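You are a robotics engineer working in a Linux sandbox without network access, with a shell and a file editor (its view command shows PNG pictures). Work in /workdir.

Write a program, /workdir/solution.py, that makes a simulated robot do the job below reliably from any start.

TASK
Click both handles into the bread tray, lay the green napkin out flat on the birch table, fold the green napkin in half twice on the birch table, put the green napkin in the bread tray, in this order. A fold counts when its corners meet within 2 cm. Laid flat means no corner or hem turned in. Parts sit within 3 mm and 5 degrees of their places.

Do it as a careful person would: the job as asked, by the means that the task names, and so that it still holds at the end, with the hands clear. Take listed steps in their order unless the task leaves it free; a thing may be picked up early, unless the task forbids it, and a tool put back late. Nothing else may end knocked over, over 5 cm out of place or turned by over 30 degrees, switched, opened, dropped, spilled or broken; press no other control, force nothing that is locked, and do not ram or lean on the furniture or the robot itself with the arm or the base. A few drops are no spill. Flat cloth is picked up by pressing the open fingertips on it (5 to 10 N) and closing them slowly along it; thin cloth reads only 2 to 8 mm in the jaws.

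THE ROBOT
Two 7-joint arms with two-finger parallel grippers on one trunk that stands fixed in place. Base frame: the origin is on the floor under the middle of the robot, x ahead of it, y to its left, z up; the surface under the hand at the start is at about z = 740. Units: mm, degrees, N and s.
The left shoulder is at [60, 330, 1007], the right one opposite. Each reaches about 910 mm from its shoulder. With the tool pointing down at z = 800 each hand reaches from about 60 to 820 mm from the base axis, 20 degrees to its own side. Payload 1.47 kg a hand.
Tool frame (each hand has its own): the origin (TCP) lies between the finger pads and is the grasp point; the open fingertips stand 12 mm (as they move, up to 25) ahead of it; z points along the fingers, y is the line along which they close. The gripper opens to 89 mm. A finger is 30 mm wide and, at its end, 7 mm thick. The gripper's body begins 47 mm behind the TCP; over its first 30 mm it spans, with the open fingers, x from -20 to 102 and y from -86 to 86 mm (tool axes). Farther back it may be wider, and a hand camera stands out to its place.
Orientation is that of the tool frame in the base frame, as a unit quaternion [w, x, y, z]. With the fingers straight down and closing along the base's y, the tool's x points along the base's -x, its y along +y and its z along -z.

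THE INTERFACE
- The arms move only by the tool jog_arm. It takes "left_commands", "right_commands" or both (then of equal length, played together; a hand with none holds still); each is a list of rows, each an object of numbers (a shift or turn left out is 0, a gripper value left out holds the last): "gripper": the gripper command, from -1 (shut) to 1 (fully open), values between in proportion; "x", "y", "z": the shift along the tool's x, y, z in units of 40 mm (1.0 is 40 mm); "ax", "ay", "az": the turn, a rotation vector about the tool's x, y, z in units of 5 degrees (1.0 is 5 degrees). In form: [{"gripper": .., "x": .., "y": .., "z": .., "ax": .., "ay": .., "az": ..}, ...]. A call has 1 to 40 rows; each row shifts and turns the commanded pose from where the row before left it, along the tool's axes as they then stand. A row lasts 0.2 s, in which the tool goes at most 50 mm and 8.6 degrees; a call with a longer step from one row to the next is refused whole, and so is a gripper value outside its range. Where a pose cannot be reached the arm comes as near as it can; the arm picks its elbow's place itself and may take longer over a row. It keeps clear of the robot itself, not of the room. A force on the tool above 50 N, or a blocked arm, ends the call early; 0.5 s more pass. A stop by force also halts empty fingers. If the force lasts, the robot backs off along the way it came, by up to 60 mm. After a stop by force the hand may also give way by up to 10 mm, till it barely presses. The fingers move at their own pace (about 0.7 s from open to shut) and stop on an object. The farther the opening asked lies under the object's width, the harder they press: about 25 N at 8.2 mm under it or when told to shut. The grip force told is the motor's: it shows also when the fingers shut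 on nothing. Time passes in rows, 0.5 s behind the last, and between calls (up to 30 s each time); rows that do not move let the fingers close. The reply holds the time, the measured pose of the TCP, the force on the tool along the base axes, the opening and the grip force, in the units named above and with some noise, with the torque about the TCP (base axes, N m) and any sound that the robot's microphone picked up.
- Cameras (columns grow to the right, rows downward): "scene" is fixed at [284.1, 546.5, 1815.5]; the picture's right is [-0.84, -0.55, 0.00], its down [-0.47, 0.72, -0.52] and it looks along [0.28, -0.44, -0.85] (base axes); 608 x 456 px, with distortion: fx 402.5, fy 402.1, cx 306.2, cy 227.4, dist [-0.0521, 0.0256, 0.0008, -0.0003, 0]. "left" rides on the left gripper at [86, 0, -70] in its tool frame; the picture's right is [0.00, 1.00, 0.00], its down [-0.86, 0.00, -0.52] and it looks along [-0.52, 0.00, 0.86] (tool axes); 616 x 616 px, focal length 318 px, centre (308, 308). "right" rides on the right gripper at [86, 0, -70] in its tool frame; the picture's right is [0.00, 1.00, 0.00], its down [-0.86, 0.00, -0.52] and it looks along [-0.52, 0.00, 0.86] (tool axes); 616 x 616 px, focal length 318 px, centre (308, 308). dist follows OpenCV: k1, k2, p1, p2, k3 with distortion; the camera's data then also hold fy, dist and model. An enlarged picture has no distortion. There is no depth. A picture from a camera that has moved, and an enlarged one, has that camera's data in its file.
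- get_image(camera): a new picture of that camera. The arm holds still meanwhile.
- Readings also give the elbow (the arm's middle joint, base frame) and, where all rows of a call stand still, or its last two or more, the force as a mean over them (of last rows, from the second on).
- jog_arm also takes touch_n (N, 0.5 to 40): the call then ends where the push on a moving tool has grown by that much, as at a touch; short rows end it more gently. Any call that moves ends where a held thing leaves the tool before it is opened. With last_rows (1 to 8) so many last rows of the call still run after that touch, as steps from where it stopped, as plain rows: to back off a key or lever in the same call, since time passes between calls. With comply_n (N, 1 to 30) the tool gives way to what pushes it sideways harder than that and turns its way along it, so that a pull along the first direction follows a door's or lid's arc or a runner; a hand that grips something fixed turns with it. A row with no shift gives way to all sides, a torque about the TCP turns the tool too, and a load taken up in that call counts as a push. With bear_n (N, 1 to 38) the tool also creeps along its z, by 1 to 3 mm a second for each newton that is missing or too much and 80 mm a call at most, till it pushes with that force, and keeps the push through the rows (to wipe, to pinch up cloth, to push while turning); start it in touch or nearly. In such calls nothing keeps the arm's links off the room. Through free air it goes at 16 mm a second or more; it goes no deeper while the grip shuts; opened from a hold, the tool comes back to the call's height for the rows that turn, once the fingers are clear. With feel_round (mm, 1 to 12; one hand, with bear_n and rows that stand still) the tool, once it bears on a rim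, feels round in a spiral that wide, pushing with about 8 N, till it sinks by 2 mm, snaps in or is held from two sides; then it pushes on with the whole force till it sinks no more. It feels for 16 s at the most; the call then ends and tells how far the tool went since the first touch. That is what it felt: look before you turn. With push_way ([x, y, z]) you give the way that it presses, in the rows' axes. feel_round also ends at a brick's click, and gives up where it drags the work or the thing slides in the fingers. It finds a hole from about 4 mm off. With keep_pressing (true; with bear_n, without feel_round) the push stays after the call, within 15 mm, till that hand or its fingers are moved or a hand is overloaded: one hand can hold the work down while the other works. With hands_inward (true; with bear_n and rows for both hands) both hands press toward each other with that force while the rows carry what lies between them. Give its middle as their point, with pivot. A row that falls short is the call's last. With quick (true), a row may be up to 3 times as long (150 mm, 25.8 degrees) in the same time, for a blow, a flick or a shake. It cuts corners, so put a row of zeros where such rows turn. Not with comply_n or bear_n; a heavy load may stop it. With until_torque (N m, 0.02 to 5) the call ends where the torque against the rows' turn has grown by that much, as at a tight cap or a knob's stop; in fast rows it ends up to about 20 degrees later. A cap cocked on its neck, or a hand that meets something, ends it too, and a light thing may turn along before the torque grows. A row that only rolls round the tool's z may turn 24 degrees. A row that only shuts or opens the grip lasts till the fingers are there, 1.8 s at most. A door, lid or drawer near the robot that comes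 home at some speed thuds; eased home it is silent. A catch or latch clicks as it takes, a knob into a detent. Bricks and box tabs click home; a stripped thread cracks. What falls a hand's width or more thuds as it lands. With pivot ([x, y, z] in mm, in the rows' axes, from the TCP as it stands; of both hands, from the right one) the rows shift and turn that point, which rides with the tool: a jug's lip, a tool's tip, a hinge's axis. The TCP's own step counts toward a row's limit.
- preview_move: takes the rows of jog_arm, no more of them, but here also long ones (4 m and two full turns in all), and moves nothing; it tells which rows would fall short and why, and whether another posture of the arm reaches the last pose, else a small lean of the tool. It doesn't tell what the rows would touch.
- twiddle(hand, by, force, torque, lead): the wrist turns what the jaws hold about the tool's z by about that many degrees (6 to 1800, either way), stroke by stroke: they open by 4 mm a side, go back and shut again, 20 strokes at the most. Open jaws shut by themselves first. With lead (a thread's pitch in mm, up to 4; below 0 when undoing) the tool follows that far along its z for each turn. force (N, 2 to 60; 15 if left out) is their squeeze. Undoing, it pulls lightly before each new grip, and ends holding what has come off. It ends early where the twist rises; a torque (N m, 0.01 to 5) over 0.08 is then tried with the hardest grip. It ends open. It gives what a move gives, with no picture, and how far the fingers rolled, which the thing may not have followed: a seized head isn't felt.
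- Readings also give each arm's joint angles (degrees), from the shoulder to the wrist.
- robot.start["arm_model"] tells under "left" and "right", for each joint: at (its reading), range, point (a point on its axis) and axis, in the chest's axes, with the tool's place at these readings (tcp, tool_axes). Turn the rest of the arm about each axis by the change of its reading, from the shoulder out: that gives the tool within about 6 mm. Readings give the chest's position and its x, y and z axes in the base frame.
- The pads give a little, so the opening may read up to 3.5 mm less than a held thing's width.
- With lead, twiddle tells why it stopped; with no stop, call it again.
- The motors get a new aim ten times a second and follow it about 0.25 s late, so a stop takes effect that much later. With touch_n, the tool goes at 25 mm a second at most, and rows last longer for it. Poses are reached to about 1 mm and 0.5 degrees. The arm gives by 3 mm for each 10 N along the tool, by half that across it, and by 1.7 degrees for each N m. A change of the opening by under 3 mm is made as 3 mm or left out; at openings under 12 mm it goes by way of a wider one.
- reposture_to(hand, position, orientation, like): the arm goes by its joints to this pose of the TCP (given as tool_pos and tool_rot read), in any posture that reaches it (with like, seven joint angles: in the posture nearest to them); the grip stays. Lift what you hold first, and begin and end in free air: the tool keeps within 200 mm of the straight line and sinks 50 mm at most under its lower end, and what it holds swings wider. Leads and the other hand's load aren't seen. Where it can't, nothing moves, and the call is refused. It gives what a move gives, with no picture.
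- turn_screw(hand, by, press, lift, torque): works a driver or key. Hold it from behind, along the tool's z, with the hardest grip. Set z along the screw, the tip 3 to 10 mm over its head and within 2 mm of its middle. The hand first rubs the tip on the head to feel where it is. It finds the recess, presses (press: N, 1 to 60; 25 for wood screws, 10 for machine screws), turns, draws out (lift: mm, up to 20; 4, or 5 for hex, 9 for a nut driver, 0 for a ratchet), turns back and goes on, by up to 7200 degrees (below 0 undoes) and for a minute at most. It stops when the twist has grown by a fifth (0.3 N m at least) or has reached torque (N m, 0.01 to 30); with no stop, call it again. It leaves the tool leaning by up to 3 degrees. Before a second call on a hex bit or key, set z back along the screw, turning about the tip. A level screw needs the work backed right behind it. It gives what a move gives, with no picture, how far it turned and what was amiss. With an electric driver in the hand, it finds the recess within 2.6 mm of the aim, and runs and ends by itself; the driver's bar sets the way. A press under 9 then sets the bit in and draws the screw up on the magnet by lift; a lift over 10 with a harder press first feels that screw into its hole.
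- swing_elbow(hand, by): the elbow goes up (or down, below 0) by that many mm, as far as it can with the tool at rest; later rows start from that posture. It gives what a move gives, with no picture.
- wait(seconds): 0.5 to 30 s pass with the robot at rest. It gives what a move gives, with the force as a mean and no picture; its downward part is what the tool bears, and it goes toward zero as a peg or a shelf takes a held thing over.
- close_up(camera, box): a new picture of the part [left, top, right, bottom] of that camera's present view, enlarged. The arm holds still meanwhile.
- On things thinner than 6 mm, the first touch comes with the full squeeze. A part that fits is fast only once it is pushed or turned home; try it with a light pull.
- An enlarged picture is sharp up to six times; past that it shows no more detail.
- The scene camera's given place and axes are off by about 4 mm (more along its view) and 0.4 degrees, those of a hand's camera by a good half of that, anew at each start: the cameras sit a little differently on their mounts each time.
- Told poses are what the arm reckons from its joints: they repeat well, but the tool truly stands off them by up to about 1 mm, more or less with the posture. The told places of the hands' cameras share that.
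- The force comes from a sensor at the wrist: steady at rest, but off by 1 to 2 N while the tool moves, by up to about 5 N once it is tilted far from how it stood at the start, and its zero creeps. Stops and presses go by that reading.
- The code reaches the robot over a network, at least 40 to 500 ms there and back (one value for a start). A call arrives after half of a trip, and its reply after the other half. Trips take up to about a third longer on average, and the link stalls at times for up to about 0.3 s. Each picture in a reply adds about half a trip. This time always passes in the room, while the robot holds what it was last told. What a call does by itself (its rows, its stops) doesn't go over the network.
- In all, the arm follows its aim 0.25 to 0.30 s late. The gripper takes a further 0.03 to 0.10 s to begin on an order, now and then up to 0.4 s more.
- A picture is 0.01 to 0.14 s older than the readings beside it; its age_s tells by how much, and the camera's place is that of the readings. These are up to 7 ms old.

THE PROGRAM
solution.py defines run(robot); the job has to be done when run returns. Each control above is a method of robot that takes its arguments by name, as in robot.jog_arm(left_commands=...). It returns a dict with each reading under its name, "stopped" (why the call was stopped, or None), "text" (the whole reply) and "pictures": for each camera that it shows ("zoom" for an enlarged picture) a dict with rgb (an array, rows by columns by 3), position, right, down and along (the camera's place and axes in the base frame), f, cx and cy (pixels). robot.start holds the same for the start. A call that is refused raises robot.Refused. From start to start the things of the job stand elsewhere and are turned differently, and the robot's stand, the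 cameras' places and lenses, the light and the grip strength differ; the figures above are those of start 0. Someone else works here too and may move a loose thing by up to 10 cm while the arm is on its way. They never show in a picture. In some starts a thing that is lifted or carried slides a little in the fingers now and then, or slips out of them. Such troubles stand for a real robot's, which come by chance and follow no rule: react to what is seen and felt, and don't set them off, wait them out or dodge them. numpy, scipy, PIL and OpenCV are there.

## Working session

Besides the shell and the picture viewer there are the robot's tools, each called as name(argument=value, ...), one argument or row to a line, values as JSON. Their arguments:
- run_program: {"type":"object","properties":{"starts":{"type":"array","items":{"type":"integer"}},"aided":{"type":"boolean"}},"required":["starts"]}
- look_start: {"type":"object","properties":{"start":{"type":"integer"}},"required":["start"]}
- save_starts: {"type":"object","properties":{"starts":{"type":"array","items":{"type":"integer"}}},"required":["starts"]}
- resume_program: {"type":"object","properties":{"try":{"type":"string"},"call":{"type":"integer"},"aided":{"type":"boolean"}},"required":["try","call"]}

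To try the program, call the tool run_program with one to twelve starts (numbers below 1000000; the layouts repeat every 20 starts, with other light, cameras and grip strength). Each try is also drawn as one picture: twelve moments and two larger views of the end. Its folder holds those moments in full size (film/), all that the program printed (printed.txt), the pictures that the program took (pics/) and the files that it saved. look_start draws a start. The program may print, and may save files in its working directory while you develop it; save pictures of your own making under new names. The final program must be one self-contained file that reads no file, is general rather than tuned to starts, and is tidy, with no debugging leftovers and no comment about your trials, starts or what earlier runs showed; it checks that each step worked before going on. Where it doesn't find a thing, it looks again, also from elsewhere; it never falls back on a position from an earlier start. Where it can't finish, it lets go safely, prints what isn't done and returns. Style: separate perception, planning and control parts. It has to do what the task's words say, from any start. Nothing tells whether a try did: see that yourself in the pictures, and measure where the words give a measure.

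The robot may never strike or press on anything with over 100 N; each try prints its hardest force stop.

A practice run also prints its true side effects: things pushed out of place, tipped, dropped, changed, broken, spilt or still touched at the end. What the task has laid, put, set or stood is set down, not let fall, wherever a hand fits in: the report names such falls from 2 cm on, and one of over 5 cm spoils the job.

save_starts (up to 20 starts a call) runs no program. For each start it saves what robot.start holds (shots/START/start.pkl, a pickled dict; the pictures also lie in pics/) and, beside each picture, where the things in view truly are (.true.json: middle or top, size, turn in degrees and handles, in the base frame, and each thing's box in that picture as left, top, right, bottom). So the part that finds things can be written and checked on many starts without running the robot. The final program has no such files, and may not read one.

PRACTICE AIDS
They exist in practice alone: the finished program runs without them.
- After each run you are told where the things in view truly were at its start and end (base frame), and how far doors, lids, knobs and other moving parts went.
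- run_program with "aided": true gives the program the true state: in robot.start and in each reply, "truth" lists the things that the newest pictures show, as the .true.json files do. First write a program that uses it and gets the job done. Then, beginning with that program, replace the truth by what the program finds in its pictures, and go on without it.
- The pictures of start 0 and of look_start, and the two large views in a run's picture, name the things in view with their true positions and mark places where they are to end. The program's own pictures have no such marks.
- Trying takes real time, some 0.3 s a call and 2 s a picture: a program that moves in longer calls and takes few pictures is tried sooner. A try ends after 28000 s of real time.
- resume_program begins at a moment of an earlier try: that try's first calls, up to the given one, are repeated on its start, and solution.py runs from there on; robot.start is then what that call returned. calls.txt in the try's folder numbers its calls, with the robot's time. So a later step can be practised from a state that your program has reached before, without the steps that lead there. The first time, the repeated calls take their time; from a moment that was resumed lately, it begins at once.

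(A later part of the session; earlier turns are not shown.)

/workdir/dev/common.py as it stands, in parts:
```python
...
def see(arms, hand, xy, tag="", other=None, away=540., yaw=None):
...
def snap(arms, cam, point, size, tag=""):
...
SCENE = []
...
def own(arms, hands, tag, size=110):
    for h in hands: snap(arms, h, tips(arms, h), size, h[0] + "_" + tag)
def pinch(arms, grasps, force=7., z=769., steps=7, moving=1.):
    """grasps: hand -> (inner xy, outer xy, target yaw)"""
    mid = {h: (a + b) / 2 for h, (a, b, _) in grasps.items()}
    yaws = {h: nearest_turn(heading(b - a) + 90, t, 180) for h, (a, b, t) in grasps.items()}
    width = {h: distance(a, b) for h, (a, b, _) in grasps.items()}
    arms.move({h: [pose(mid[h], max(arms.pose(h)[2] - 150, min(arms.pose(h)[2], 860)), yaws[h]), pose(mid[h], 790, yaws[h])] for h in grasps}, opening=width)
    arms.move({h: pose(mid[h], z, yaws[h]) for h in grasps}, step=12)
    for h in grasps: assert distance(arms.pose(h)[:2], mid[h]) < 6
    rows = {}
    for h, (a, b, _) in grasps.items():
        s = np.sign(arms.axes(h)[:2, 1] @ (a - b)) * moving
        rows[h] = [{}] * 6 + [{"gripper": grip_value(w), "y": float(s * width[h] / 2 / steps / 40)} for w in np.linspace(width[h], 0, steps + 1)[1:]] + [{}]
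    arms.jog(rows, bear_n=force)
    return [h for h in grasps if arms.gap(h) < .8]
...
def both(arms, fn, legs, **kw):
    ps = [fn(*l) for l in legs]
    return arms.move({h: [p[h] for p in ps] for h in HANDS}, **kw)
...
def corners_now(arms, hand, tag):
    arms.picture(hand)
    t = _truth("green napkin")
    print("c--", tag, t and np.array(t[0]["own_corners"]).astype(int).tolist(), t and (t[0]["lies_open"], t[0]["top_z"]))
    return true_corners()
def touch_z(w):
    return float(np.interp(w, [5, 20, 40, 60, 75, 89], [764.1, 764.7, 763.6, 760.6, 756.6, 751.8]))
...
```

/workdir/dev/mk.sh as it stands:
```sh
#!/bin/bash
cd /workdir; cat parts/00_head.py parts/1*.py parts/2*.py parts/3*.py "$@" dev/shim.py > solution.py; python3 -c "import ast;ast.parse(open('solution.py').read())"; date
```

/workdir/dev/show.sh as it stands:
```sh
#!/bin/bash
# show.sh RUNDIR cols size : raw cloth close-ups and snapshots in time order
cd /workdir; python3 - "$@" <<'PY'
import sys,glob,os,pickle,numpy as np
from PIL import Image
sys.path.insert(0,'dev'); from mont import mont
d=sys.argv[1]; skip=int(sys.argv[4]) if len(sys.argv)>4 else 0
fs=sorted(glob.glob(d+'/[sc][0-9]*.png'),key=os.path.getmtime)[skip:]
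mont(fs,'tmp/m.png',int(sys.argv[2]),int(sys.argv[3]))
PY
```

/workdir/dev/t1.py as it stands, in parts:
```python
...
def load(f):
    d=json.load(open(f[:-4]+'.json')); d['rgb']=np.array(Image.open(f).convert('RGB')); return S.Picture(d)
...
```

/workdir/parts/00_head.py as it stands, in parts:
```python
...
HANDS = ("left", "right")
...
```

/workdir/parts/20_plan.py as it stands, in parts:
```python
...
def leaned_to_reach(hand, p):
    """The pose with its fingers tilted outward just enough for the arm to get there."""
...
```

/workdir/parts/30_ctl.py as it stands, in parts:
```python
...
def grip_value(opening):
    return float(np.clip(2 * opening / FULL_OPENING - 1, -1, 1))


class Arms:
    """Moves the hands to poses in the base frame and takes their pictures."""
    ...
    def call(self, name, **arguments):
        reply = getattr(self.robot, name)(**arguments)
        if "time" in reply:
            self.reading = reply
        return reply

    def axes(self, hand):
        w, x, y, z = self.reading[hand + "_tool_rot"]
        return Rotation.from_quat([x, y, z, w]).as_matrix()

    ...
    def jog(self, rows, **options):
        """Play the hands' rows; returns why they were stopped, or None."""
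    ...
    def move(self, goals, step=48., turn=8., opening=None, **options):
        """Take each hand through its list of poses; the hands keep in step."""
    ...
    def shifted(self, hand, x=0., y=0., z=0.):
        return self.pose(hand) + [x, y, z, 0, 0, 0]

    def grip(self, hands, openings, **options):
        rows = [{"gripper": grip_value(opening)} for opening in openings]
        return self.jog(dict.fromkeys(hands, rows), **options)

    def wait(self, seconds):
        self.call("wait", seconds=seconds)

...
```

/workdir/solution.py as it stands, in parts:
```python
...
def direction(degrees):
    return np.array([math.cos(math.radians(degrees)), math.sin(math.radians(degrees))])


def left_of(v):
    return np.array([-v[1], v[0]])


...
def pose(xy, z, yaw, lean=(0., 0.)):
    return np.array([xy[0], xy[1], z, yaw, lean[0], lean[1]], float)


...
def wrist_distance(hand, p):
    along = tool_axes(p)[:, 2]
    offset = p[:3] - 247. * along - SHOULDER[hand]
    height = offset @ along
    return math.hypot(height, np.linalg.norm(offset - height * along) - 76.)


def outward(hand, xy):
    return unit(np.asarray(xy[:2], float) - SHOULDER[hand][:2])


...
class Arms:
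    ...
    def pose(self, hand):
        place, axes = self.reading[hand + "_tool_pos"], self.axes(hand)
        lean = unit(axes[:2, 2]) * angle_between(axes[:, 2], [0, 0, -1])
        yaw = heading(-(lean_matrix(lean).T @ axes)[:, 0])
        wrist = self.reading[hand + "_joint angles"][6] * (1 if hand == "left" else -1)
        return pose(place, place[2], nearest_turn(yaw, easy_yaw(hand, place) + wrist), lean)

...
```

View /workdir/tmp/m.png

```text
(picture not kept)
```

```bash
cd /workdir && cat > dev/t4.py <<'EOF'
import sys,json,glob; sys.path.insert(0,'.')
import solution as S, numpy as np
def need(p,R=638):
    for L in range(0,80):
        q=p.copy(); q[4:6]=S.outward('left',p)*L
        if S.wrist_distance('left',q)<=R: return L
    return 99
for s in range(20):
    T={}
    for f in glob.glob(f'shots/{s}/pics/*.true.json'):
        for t in json.load(open(f))['things']:
            if 'centre' in t: T[t['name']]=t
    t=T['bread tray']; c=np.array(t['centre'][:2]); u=S.direction(t['yaw']+90); v=S.left_of(u)
    b=T.get('handle block')
    P=lambda a,bb,z:S.pose(c+a*u+bb*v,z,90)
    print(s,c,t['yaw'],'block',b and (np.round((np.array(b['centre'][:2])-c)@np.array([u,v]).T),b['yaw']),'away: hang',need(P(-110,95,950)),'end',need(P(80,95,780)),' toward: hang',need(P(110,95,950)),'end',need(P(-80,95,780)))
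EOF
python3 dev/t4.py
```

```text
0 [ 411. -391.] -92.0 block (array([220.,   2.]), -95.0) away: hang 0 end 13  toward: hang 22 end 0
1 [ 364. -325.] -89.0 block (array([202., -13.]), -91.0) away: hang 0 end 0  toward: hang 2 end 0
2 [ 408. -388.] -95.0 block None away: hang 0 end 13  toward: hang 23 end 0
3 [ 419. -475.] -86.0 block None away: hang 16 end 31  toward: hang 38 end 13
4 [ 387. -450.] -91.0 block (array([179.,  18.]), -90.0) away: hang 7 end 22  toward: hang 30 end 4
5 [ 371. -448.] -88.0 block None away: hang 7 end 18  toward: hang 26 end 3
6 [ 365. -438.] -87.0 block (array([191., -15.]), -89.0) away: hang 5 end 14  toward: hang 22 end 0
7 [ 359. -350.] -84.0 block (array([213., -23.]), -77.0) away: hang 0 end 0  toward: hang 3 end 0
8 [ 389. -426.] -91.0 block (array([194.,  -7.]), -86.0) away: hang 3 end 17  toward: hang 25 end 0
9 [ 356. -317.] -96.0 block (array([222.,  -9.]), -85.0) away: hang 0 end 0  toward: hang 4 end 0
10 [ 424. -365.] -86.0 block (array([210., -29.]), -84.0) away: hang 0 end 6  toward: hang 16 end 0
11 [ 415. -474.] -84.0 block None away: hang 16 end 29  toward: hang 35 end 13
12 [ 379. -484.] -84.0 block (array([200., -40.]), -89.0) away: hang 16 end 26  toward: hang 32 end 12
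13 [ 417. -434.] -87.0 block None away: hang 7 end 20  toward: hang 28 end 3
14 [ 388. -451.] -92.0 block (array([196.,   8.]), -98.0) away: hang 7 end 23  toward: hang 31 end 4
15 [ 423. -367.] -95.0 block (array([194.,  -1.]), -90.0) away: hang 0 end 11  toward: hang 21 end 0
16 [ 377. -364.] -84.0 block None away: hang 0 end 0  toward: hang 8 end 0
17 [ 361. -442.] -99.0 block (array([194.,  26.]), -91.0) away: hang 2 end 21  toward: hang 30 end 0
18 [ 364. -324.] -97.0 block (array([203.,   7.]), -85.0) away: hang 0 end 0  toward: hang 7 end 0
19 [ 417. -389.] -97.0 block None away: hang 0 end 16  toward: hang 26 end 0
```

```bash
cd /workdir && cat >> dev/common.py <<'EOF'
def pressed_open(arms, outs, width=44., force=6., step=6., mode="pos"):
    """Press, then open with the inner finger still (outs: hand -> direction or None)."""
    hands = list(outs)
    arms.jog({h: [{}] * 7 for h in hands}, bear_n=force, keep_pressing=True)
    ws = np.linspace(6, width, int(width / step) + 1)
    rows = {}
    for h, out in outs.items():
        s = 0 if out is None else np.sign(arms.axes(h)[:2, 1] @ out)
        sink = force * .3 if mode == "pos" else 0
        rows[h] = [{"gripper": grip_value(b), "y": float(s * (b - a) / 2 / 40), "z": float((touch_z(a) - touch_z(b)) / 40)} for a, b in zip(ws[:-1], ws[1:])] + [{}] * 2
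    if mode == "pos": arms.jog(rows)
    else: arms.jog(rows, bear_n=force)
EOF
cat > dev/e12.py <<'EOF'
def run(robot):
    arms = Arms(robot)
    arms.move({"left": pose([570, 130], 950, 180), "right": pose([400, -120], 950, 360)})
    for Y, w, F, mode in ((35, 44, 7, "pos"), (-35, 30, 7, "bear"), (105, 30, 10, "pos"), (35, 44, 10, "bear")):
        C = corners_now(arms, "right", "before")
        x0 = C[:, 0].mean()
        g = {"left": (np.array([x0 + 161, Y + w / 2]), np.array([x0 + 161, Y - w / 2]), 180.), "right": (np.array([x0 + 12, Y + w / 2]), np.array([x0 + 12, Y - w / 2]), 360.)}
        pinch(arms, g, z=770., moving=0, force=F, steps=int(w / 5))
        D = corners_now(arms, "right", "pinched")
        print("c-- moved", (D - C)[:, 1])
        own(arms, HANDS, "pinched", 130)
        arms.move({h: arms.shifted(h, z=40) for h in HANDS}, step=15)
        arms.move({h: pose(arms.pose(h), 770, arms.pose(h)[3]) for h in HANDS}, step=15)
        pressed_open(arms, dict.fromkeys(HANDS), w + 6, mode=mode)
        arms.move({h: arms.shifted(h, z=40) for h in HANDS})
        own(arms, HANDS, "open", 130)
    corners_now(arms, "right", "end")
EOF
dev/mk.sh dev/common.py dev/e12.py
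```

```text
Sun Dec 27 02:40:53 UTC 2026
```

resume_program(
  try="014_start4",
  call=72,
  aided=true,
)

```text
start 4: the program ran to its end; ended at 251 s after 58 calls; force stops 0; side effects: none; picture: runs/017_start4/film.png
truly, at the start (base frame, mm): bread tray middle [387.0, -450.0, 756.0], turned -91.0 degrees; brass handle middle [566.0, -495.0, 779.0], turned -180.0 degrees; brass handle middle [566.0, -375.0, 779.0], turned -180.0 degrees; green napkin middle [505.0, 253.0, 759.0], its own corners [[422.0, 191.0, 741.0], [448.0, 275.0, 740.0], [449.0, 277.0, 776.0], [655.0, 212.0, 741.0]], 26% lying open; birch table top [596.0, -380.0, 740.0], turned -90.0 degrees; bread tray top [387.0, -450.0, 748.0], turned -91.0 degrees; handle block middle [566.0, -435.0, 753.0], turned -90.0 degrees
truly, at the end (base frame, mm): bread tray middle [387.0, -450.0, 756.0], turned -91.0 degrees; brass handle middle [566.0, -495.0, 779.0], turned -180.0 degrees; brass handle middle [566.0, -375.0, 779.0], turned -180.0 degrees; green napkin middle [499.0, 40.0, 744.0], its own corners [[418.0, -120.0, 742.0], [414.0, -100.0, 746.0], [423.0, 200.0, 746.0], [429.0, 211.0, 749.0]], 45% lying open; birch table top [596.0, -380.0, 740.0], turned -90.0 degrees
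real 412 s;
```

```bash
cd /workdir; d=$(ls -d runs/* | tail -1); cut -c1-250 $d/log.txt | grep -A1 -E "keep_pr|^c|rror|File|reach|stopped" | grep -E "^c|bear|g[345][0-9]\.[0-9]/"; dev/show.sh $d 8 240 0
```

```text
c-- before [[412, -145, 742], [409, -128, 747], [404, 205, 747], [409, 211, 748]] (0.52, 754.0)
    #3 t=152.5 jog_arm  | l [569.3, 34.6, 790.4, 180.0, -0.1, -0.0] F[-0.3, 0.0, -0.3] g43.5/0 | r [420.6, 35.4, 790.5, 359.9, -0.0, -0.1] F[0.4, -0.6, 0.1] g44.4/0
c-- pinched [[406, -123, 743], [403, -106, 747], [411, 193, 748], [414, 199, 749]] (0.45, 758.0)
c-- moved [ 22.  22. -12. -12.]
    #11 t=170.0 jog_arm {'bear_n': 6.0, 'keep_pressing': True} | l [570.0, 34.6, 767.6, 180.2, 0.2, 0.0] F[-1.2, 0.5, 4.1] g1.7/28 | r [421.2, 35.4, 768.6, 359.8, 0.1, 0.3] F[0.4, -1.2, 4.5] g2.9/28
    #12 t=174.5 jog_arm  | l [570.8, 34.8, 764.9, 179.9, -0.1, -0.1] F[-1.1, 0.0, 4.8] g49.6/0 | r [420.7, 35.4, 764.8, 360.0, 0.2, 0.1] F[0.4, -0.1, 5.0] g49.9/0
c-- before [[415, -126, 741], [410, -109, 746], [409, 197, 746], [412, 203, 747]] (0.46, 759.0)
c-- pinched [[414, -123, 742], [413, -103, 748], [409, 197, 746], [412, 203, 747]] (0.46, 759.0)
c-- moved [3. 6. 0. 0.]
    #25 t=197.8 jog_arm {'bear_n': 6.0, 'keep_pressing': True} | l [574.0, -37.3, 777.5, 180.2, 0.3, -0.3] F[-0.6, -0.2, 6.7] g1.7/28 | r [424.3, -34.6, 766.7, 359.7, 0.2, -0.1] F[0.2, -1.4, 4.8] g2.0/28
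    #26 t=201.4 jog_arm {'bear_n': 6.0} | l [574.3, -36.9, 766.5, 180.1, 0.2, -0.5] F[0.2, -0.6, 5.7] g36.0/0 | r [424.3, -34.4, 766.5, 359.9, 0.5, 0.1] F[-0.4, -0.7, 5.6] g35.7/0
c-- before [[420, -135, 742], [414, -113, 746], [409, 198, 747], [412, 204, 748]] (0.47, 757.0)
c-- pinched [[419, -135, 742], [413, -112, 746], [416, 194, 749], [419, 201, 751]] (0.45, 774.0)
c-- moved [ 0.  1. -4. -3.]
    #39 t=224.0 jog_arm {'bear_n': 6.0, 'keep_pressing': True} | l [574.6, 104.3, 767.0, 180.1, 0.1, -0.5] F[0.2, -0.4, 3.3] g0.9/28 | r [426.8, 106.4, 766.4, 359.8, -0.1, 0.3] F[-0.4, -1.4, 4.8] g2.0/28
    #40 t=226.8 jog_arm  | l [575.1, 104.0, 766.1, 179.9, 0.2, -0.6] F[-0.1, -0.9, 4.8] g35.7/0 | r [426.6, 106.9, 766.1, 359.9, -0.2, 0.2] F[0.1, -0.3, 5.0] g35.7/0
c-- before [[419, -135, 742], [414, -114, 746], [412, 199, 746], [419, 210, 750]] (0.47, 758.0)
    #45 t=230.8 jog_arm  | l [577.4, 35.3, 790.2, 180.0, -0.2, -0.1] F[-0.2, 0.0, 0.0] g43.5/0 | r [428.5, 35.0, 789.4, 360.0, 0.3, 0.0] F[0.0, -0.6, 0.3] g44.4/0
c-- pinched [[412, -119, 742], [408, -97, 746], [413, 187, 747], [419, 198, 750]] (0.44, 761.0)
c-- moved [ 16.  17. -12. -12.]
    #53 t=244.1 jog_arm {'bear_n': 6.0, 'keep_pressing': True} | l [577.0, 34.0, 766.6, 180.0, 0.2, -0.3] F[-1.1, 0.4, 4.4] g3.2/7 | r [428.4, 35.4, 767.1, 360.0, 0.0, 0.3] F[-0.4, -0.9, 4.5] g10.7/27
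    #54 t=247.5 jog_arm {'bear_n': 6.0} | l [577.6, 34.0, 764.5, 180.0, 0.3, -0.5] F[-0.0, -0.1, 6.0] g50.8/1 | r [428.4, 36.3, 764.6, 360.0, 0.1, 0.3] F[-0.7, -0.6, 6.3] g50.5/0
c-- end [[418, -120, 742], [414, -100, 746], [423, 200, 746], [429, 211, 749]] (0.45, 764.0)
```

View /workdir/tmp/m.png

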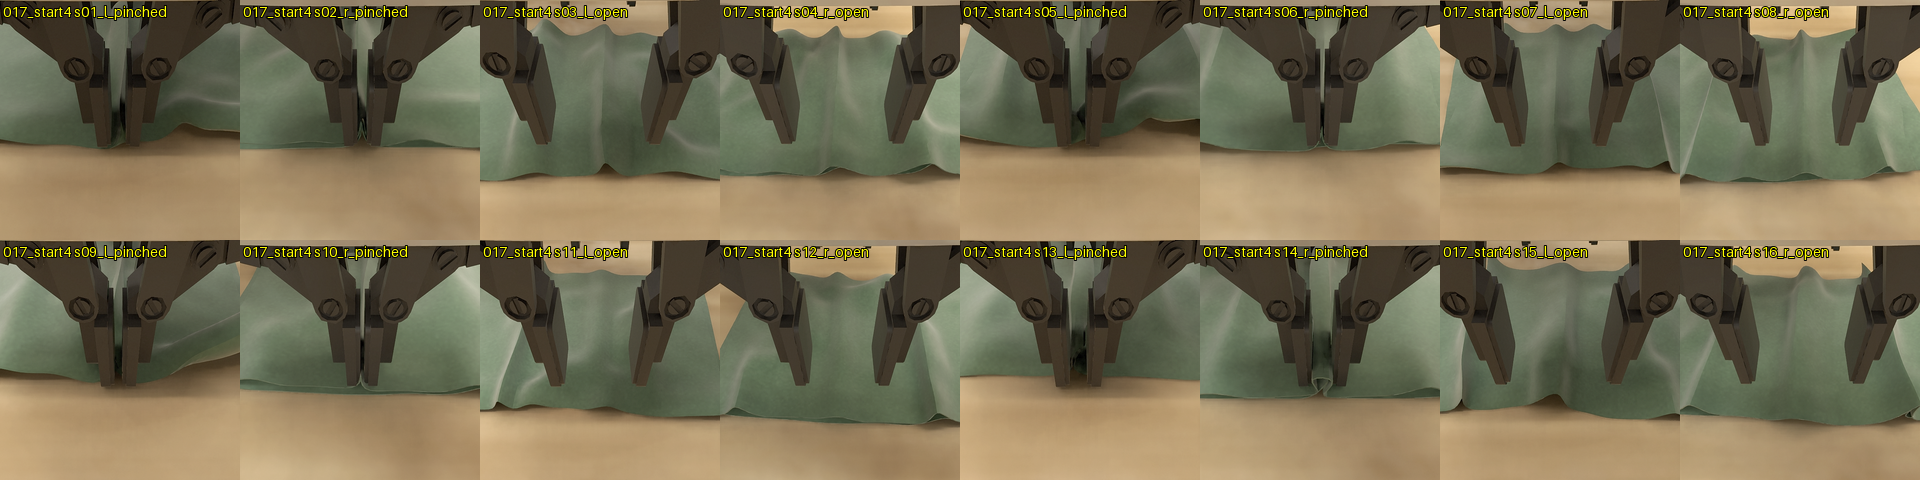

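```bash
cd /workdir && cat > dev/e13.py <<'EOF'
def run(robot):
    arms = Arms(robot)
    SCENE.append(arms.call("get_image", camera="scene")["pictures"]["scene"])
    arms.move({"left": pose([570, 130], 950, 180), "right": pose([400, -120], 950, 360)})
    Y, w, x0 = 35, 36, 408
    g = {"left": (np.array([x0 + 163, Y + w / 2]), np.array([x0 + 163, Y - w / 2]), 180.), "right": (np.array([x0 + 10, Y + w / 2]), np.array([x0 + 10, Y - w / 2]), 360.)}
    assert not pinch(arms, g, z=770., moving=0, force=8, steps=6)
    corners_now(arms, "right", "pinched")
    d = 155; X = x0 + 86
    at = lambda y, z: {h: leaned_to_reach(h, pose([X + s * d / 2, y], z, w)) for h, s, w in (("left", 1, 180), ("right", -1, 360))}
    both(arms, at, [(Y, 850), (Y, 945), (Y - 100, 945)], step=25)
    arms.wait(.5)
    corners_now(arms, "right", "hang")
    snap(arms, "scene", [X, Y - 100, 850], 330, "hang")
    both(arms, at, [(Y - 60, 920), (Y + 70, 800), (Y + 120, 774)], step=20)
    own(arms, HANDS, "down", 200)
    arms.grip(HANDS, [15, 30])
    own(arms, HANDS, "open", 200)
    arms.move({h: arms.shifted(h, z=110) for h in HANDS})
    arms.move({"left": pose([450, 350], 1000, 170)})
    c = see(arms, "right", [X, Y + 45], "fold2", away=350, yaw=300)
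    e = c.outline[:, 1].max()
    print("edge", e)
    g = {"left": (np.array([x0 + 163, e - 26.]), np.array([x0 + 163, e + 8]), 180.), "right": (np.array([x0 + 10, e - 26.]), np.array([x0 + 10, e + 8]), 360.)}
    arms.move(at(e, 900))
    assert not pinch(arms, g, z=773., moving=0, force=6, steps=6)
    own(arms, HANDS, "regrasp", 200)
    both(arms, at, [(e - 20, 850), (Y, 955), (Y - 100, 955)], step=25)
    arms.wait(.5)
    corners_now(arms, "right", "hang")
    both(arms, at, [(Y - 60, 925), (Y + 70, 800), (Y + 120, 774)], step=20)
    arms.grip(HANDS, [15, 30])
    arms.move({h: arms.shifted(h, z=110) for h in HANDS})
    arms.move({"left": pose([450, 350], 1000, 170)})
    c = see(arms, "right", [X, Y + 45], "carried", away=350, yaw=300)
EOF
dev/mk.sh dev/common.py dev/e13.py
```

```text
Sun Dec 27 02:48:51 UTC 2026
```

resume_program(
  try="014_start4",
  call=72,
  aided=true,
)

```text
start 4: the program ran to its end; ended at 218 s after 37 calls; force stops 0; side effects: none; picture: runs/018_start4/film.png
truly, at the start (base frame, mm): bread tray middle [387.0, -450.0, 756.0], turned -91.0 degrees; brass handle middle [566.0, -495.0, 779.0], turned -180.0 degrees; brass handle middle [566.0, -375.0, 779.0], turned -180.0 degrees; green napkin middle [505.0, 253.0, 759.0], its own corners [[422.0, 191.0, 741.0], [448.0, 275.0, 740.0], [449.0, 277.0, 776.0], [655.0, 212.0, 741.0]], 26% lying open; birch table top [596.0, -380.0, 740.0], turned -90.0 degrees; bread tray top [387.0, -450.0, 748.0], turned -91.0 degrees; handle block middle [566.0, -435.0, 753.0], turned -90.0 degrees
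truly, at the end (base frame, mm): bread tray middle [387.0, -450.0, 756.0], turned -91.0 degrees; brass handle middle [566.0, -495.0, 779.0], turned -180.0 degrees; brass handle middle [566.0, -375.0, 779.0], turned -180.0 degrees; green napkin middle [528.0, 56.0, 748.0], its own corners [[475.0, -12.0, 741.0], [419.0, -2.0, 749.0], [411.0, -7.0, 741.0], [549.0, 41.0, 740.0]], 30% lying open; birch table top [596.0, -380.0, 740.0], turned -90.0 degrees
real 329 s;
```

```bash
cd /workdir; d=$(ls -d runs/* | tail -1); cut -c1-250 $d/log.txt | grep -E "bear|^c|rror|File|reach|stopped|edge"; dev/show.sh $d 5 384 0
```

```text
    #5 t=163.1 jog_arm {'bear_n': 8} | l [573.1, 34.9, 766.8, 180.3, 0.5, -0.3] F[-0.6, 0.9, 7.6] g1.7/28 | r [419.6, 36.7, 766.8, 360.0, 0.5, 0.6] F[-0.4, -1.2, 7.6] g4.3/4
c-- pinched [[416, -134, 742], [412, -116, 747], [414, 199, 748], [418, 205, 750]] (0.47, 756.0)
c-- hang [[452, -20, 741], [416, -66, 755], [408, -51, 754], [516, 30, 755]] (0.13, 930.0)
c01 fold2 area 0.28 true [[449, -4, 741], [416, -6, 747], [402, 2, 741], [517, 53, 740]] 0.27
edge 163.60018291483593
    #25 t=198.4 jog_arm {'bear_n': 6} | l [572.7, 153.7, 766.7, 179.8, 0.2, -0.0] F[-0.5, 0.1, 5.5] g1.7/28 | r [419.2, 156.5, 766.7, 359.8, 0.2, 0.2] F[-0.2, -0.9, 5.6] g4.3/2
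c-- hang [[479, -29, 743], [420, -73, 768], [408, -67, 761], [546, 4, 754]] (0.11, 938.0)
c02 carried area 0.30 true [[475, -12, 741], [419, -2, 749], [411, -7, 741], [549, 41, 740]] 0.3
```

View /workdir/tmp/m.png

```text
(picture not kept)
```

```bash
cd /workdir && grep -E "^    #" runs/018_start4/log.txt | cut -c1-200 | sed -n 4,7p; sed -i 's/Y, w, x0 = 35, 36, 408/Y, w, x0 = 35, 56, 408/; s/z=770., moving=0, force=8, steps=6)/z=767., moving=0, force=8, steps=9)\n    own(arms, HANDS, "pinched", 110)\n    arms.move({h: arms.shifted(h, z=45) for h in HANDS}, step=15)\n    own(arms, HANDS, "lifted", 200)/; s/    own(arms, HANDS, "down", 200)//; s/    own(arms, HANDS, "regrasp", 200)//; s/e - 26\./e - 30./g' dev/e13.py && python3 - <<'EOF'
s=open('/workdir/dev/common.py').read()
s=s.replace('''rows[h] = [{}] * 6 + [{"gripper": grip_value(w), "y": float(s * width[h] / 2 / steps / 40)} for w in np.linspace(width[h], 0, steps + 1)[1:]] + [{}]''','''ws = np.linspace(width[h], 0, steps + 1)
        rows[h] = [{}] * 6 + [{"gripper": grip_value(w), "y": float(s * width[h] / 2 / steps / 40), "z": float((touch_z(v) - touch_z(w)) / 40)} for v, w in zip(ws[:-1], ws[1:])] + [{}]''')
open('/workdir/dev/common.py','w').write(s)
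EOF
dev/mk.sh dev/common.py dev/e13.py
```

```text
    #5 t=163.1 jog_arm {'bear_n': 8} | l [573.1, 34.9, 766.8, 180.3, 0.5, -0.3] F[-0.6, 0.9, 7.6] g1.7/28 | r [419.6, 36.7, 766.8, 360.0, 0.5, 0.6] F[-0.4, -1.2, 7.6] g4.3/4
    #7 t=166.9 jog_arm  | l [570.2, -64.8, 938.6, 179.7, -0.2, 0.2] F[-0.4, -0.3, 0.1] g1.7/28 | r [415.9, -65.7, 940.7, 359.9, -0.2, -0.3] F[0.1, -0.4, 0.2] g2.0/28
    #8 t=168.2 wait {'seconds': 0.5} | l [570.4, -64.6, 938.7, 179.8, -0.2, 0.2] F[-0.3, 0.0, 0.0] g1.7/28 | r [415.9, -65.6, 941.3, 359.9, -0.2, -0.3] F[0.2, -0.3, 0.2] g2.0/28
    #11 t=172.8 jog_arm  | l [570.9, 153.8, 774.8, 180.2, 0.2, -0.1] F[-0.7, -0.2, 1.0] g1.7/28 | r [416.0, 155.9, 776.2, 360.0, 0.0, -0.1] F[0.1, -0.1, 3.2] g2.0/28
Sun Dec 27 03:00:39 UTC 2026
```

resume_program(
  try="014_start4",
  call=72,
  aided=true,
)

```text
start 4: the program ran to its end; ended at 221 s after 38 calls; force stops 0; side effects: none; picture: runs/019_start4/film.png
truly, at the start (base frame, mm): bread tray middle [387.0, -450.0, 756.0], turned -91.0 degrees; brass handle middle [566.0, -495.0, 779.0], turned -180.0 degrees; brass handle middle [566.0, -375.0, 779.0], turned -180.0 degrees; green napkin middle [505.0, 253.0, 759.0], its own corners [[422.0, 191.0, 741.0], [448.0, 275.0, 740.0], [449.0, 277.0, 776.0], [655.0, 212.0, 741.0]], 26% lying open; birch table top [596.0, -380.0, 740.0], turned -90.0 degrees; bread tray top [387.0, -450.0, 748.0], turned -91.0 degrees; handle block middle [566.0, -435.0, 753.0], turned -90.0 degrees
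truly, at the end (base frame, mm): bread tray middle [387.0, -450.0, 756.0], turned -91.0 degrees; brass handle middle [566.0, -495.0, 779.0], turned -180.0 degrees; brass handle middle [566.0, -375.0, 779.0], turned -180.0 degrees; green napkin middle [521.0, 71.0, 746.0], its own corners [[549.0, -50.0, 741.0], [420.0, 11.0, 751.0], [428.0, -15.0, 741.0], [494.0, -7.0, 741.0]], 30% lying open; birch table top [596.0, -380.0, 740.0], turned -90.0 degrees
real 317 s;
```

```bash
cd /workdir; d=$(ls -d runs/* | tail -1); cut -c1-250 $d/log.txt | grep -A1 -E "bear|^c|rror|File|reach|stopped|edge" | grep -v '^--'; dev/show.sh $d 5 384 0
```

```text
    #5 t=163.9 jog_arm {'bear_n': 8} | l [572.7, 34.3, 766.9, 180.2, 0.2, 0.0] F[-0.9, 0.6, 7.8] g4.9/3 | r [420.9, 35.3, 767.1, 359.8, 0.5, 0.5] F[-0.0, -0.6, 8.3] g11.3/22
    #8 t=166.3 jog_arm  | l [571.0, 35.7, 806.5, 180.2, -0.1, 0.1] F[-0.3, -0.1, 0.1] g2.9/28 | r [418.8, 34.1, 807.3, 360.0, 0.3, 0.2] F[-0.3, -0.5, 0.1] g11.3/22
c-- pinched [[423, -116, 742], [419, -99, 747], [414, 183, 748], [418, 189, 749]] (0.42, 801.0)
    #12 t=170.6 jog_arm  | l [571.1, -65.0, 945.9, 179.7, 0.2, -0.1] F[-0.2, 0.1, -0.2] g2.9/28 | r [416.8, -64.0, 945.2, 359.9, -0.3, 0.0] F[0.4, -0.4, 0.1] g10.7/22
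c-- hang [[483, -57, 742], [418, -80, 778], [420, -54, 757], [457, -22, 741]] (0.09, 939.0)
    #16 t=176.7 jog_arm  | l [570.4, 154.9, 773.8, 180.1, -0.3, -0.2] F[-0.7, -0.6, 0.9] g2.9/28 | r [416.2, 154.3, 774.1, 360.0, 0.2, 0.0] F[0.4, -0.3, 0.3] g10.7/22
c01 fold2 area 0.30 true [[523, -46, 742], [419, 14, 748], [419, -1, 741], [467, -22, 741]] 0.29
edge 179.83112516206918
    #25 t=189.5 jog_arm  | l [571.7, 180.0, 899.6, 179.8, -0.2, -0.1] F[0.0, -0.1, -0.1] g29.6/0 | r [417.8, 180.1, 900.5, 360.1, -0.2, -0.2] F[0.0, -0.2, 0.2] g88.7/0
    #28 t=201.1 jog_arm {'bear_n': 6} | l [572.5, 168.8, 767.3, 179.9, 0.2, -0.5] F[-1.0, 0.5, 5.6] g4.9/5 | r [418.9, 171.1, 766.8, 359.8, 0.3, 0.1] F[0.5, -0.2, 5.8] g2.0/28
    #29 t=205.8 jog_arm  | l [570.5, -64.9, 950.4, 179.9, -0.1, 0.2] F[0.1, 0.1, -0.1] g2.3/28 | r [417.1, -66.4, 951.4, 360.3, -0.3, -0.1] F[0.1, -0.5, 0.2] g2.0/28
c-- hang [[510, -58, 741], [414, -76, 784], [418, -61, 747], [481, -15, 742]] (0.09, 940.0)
    #32 t=212.3 jog_arm  | l [571.7, 154.5, 774.5, 180.3, 0.2, 0.0] F[-0.3, 0.3, 0.6] g2.3/28 | r [417.2, 155.1, 773.7, 359.8, 0.2, -0.1] F[0.5, -0.3, 0.1] g2.0/28
c02 carried area 0.31 true [[549, -50, 741], [420, 11, 751], [428, -15, 741], [494, -7, 741]] 0.3
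```

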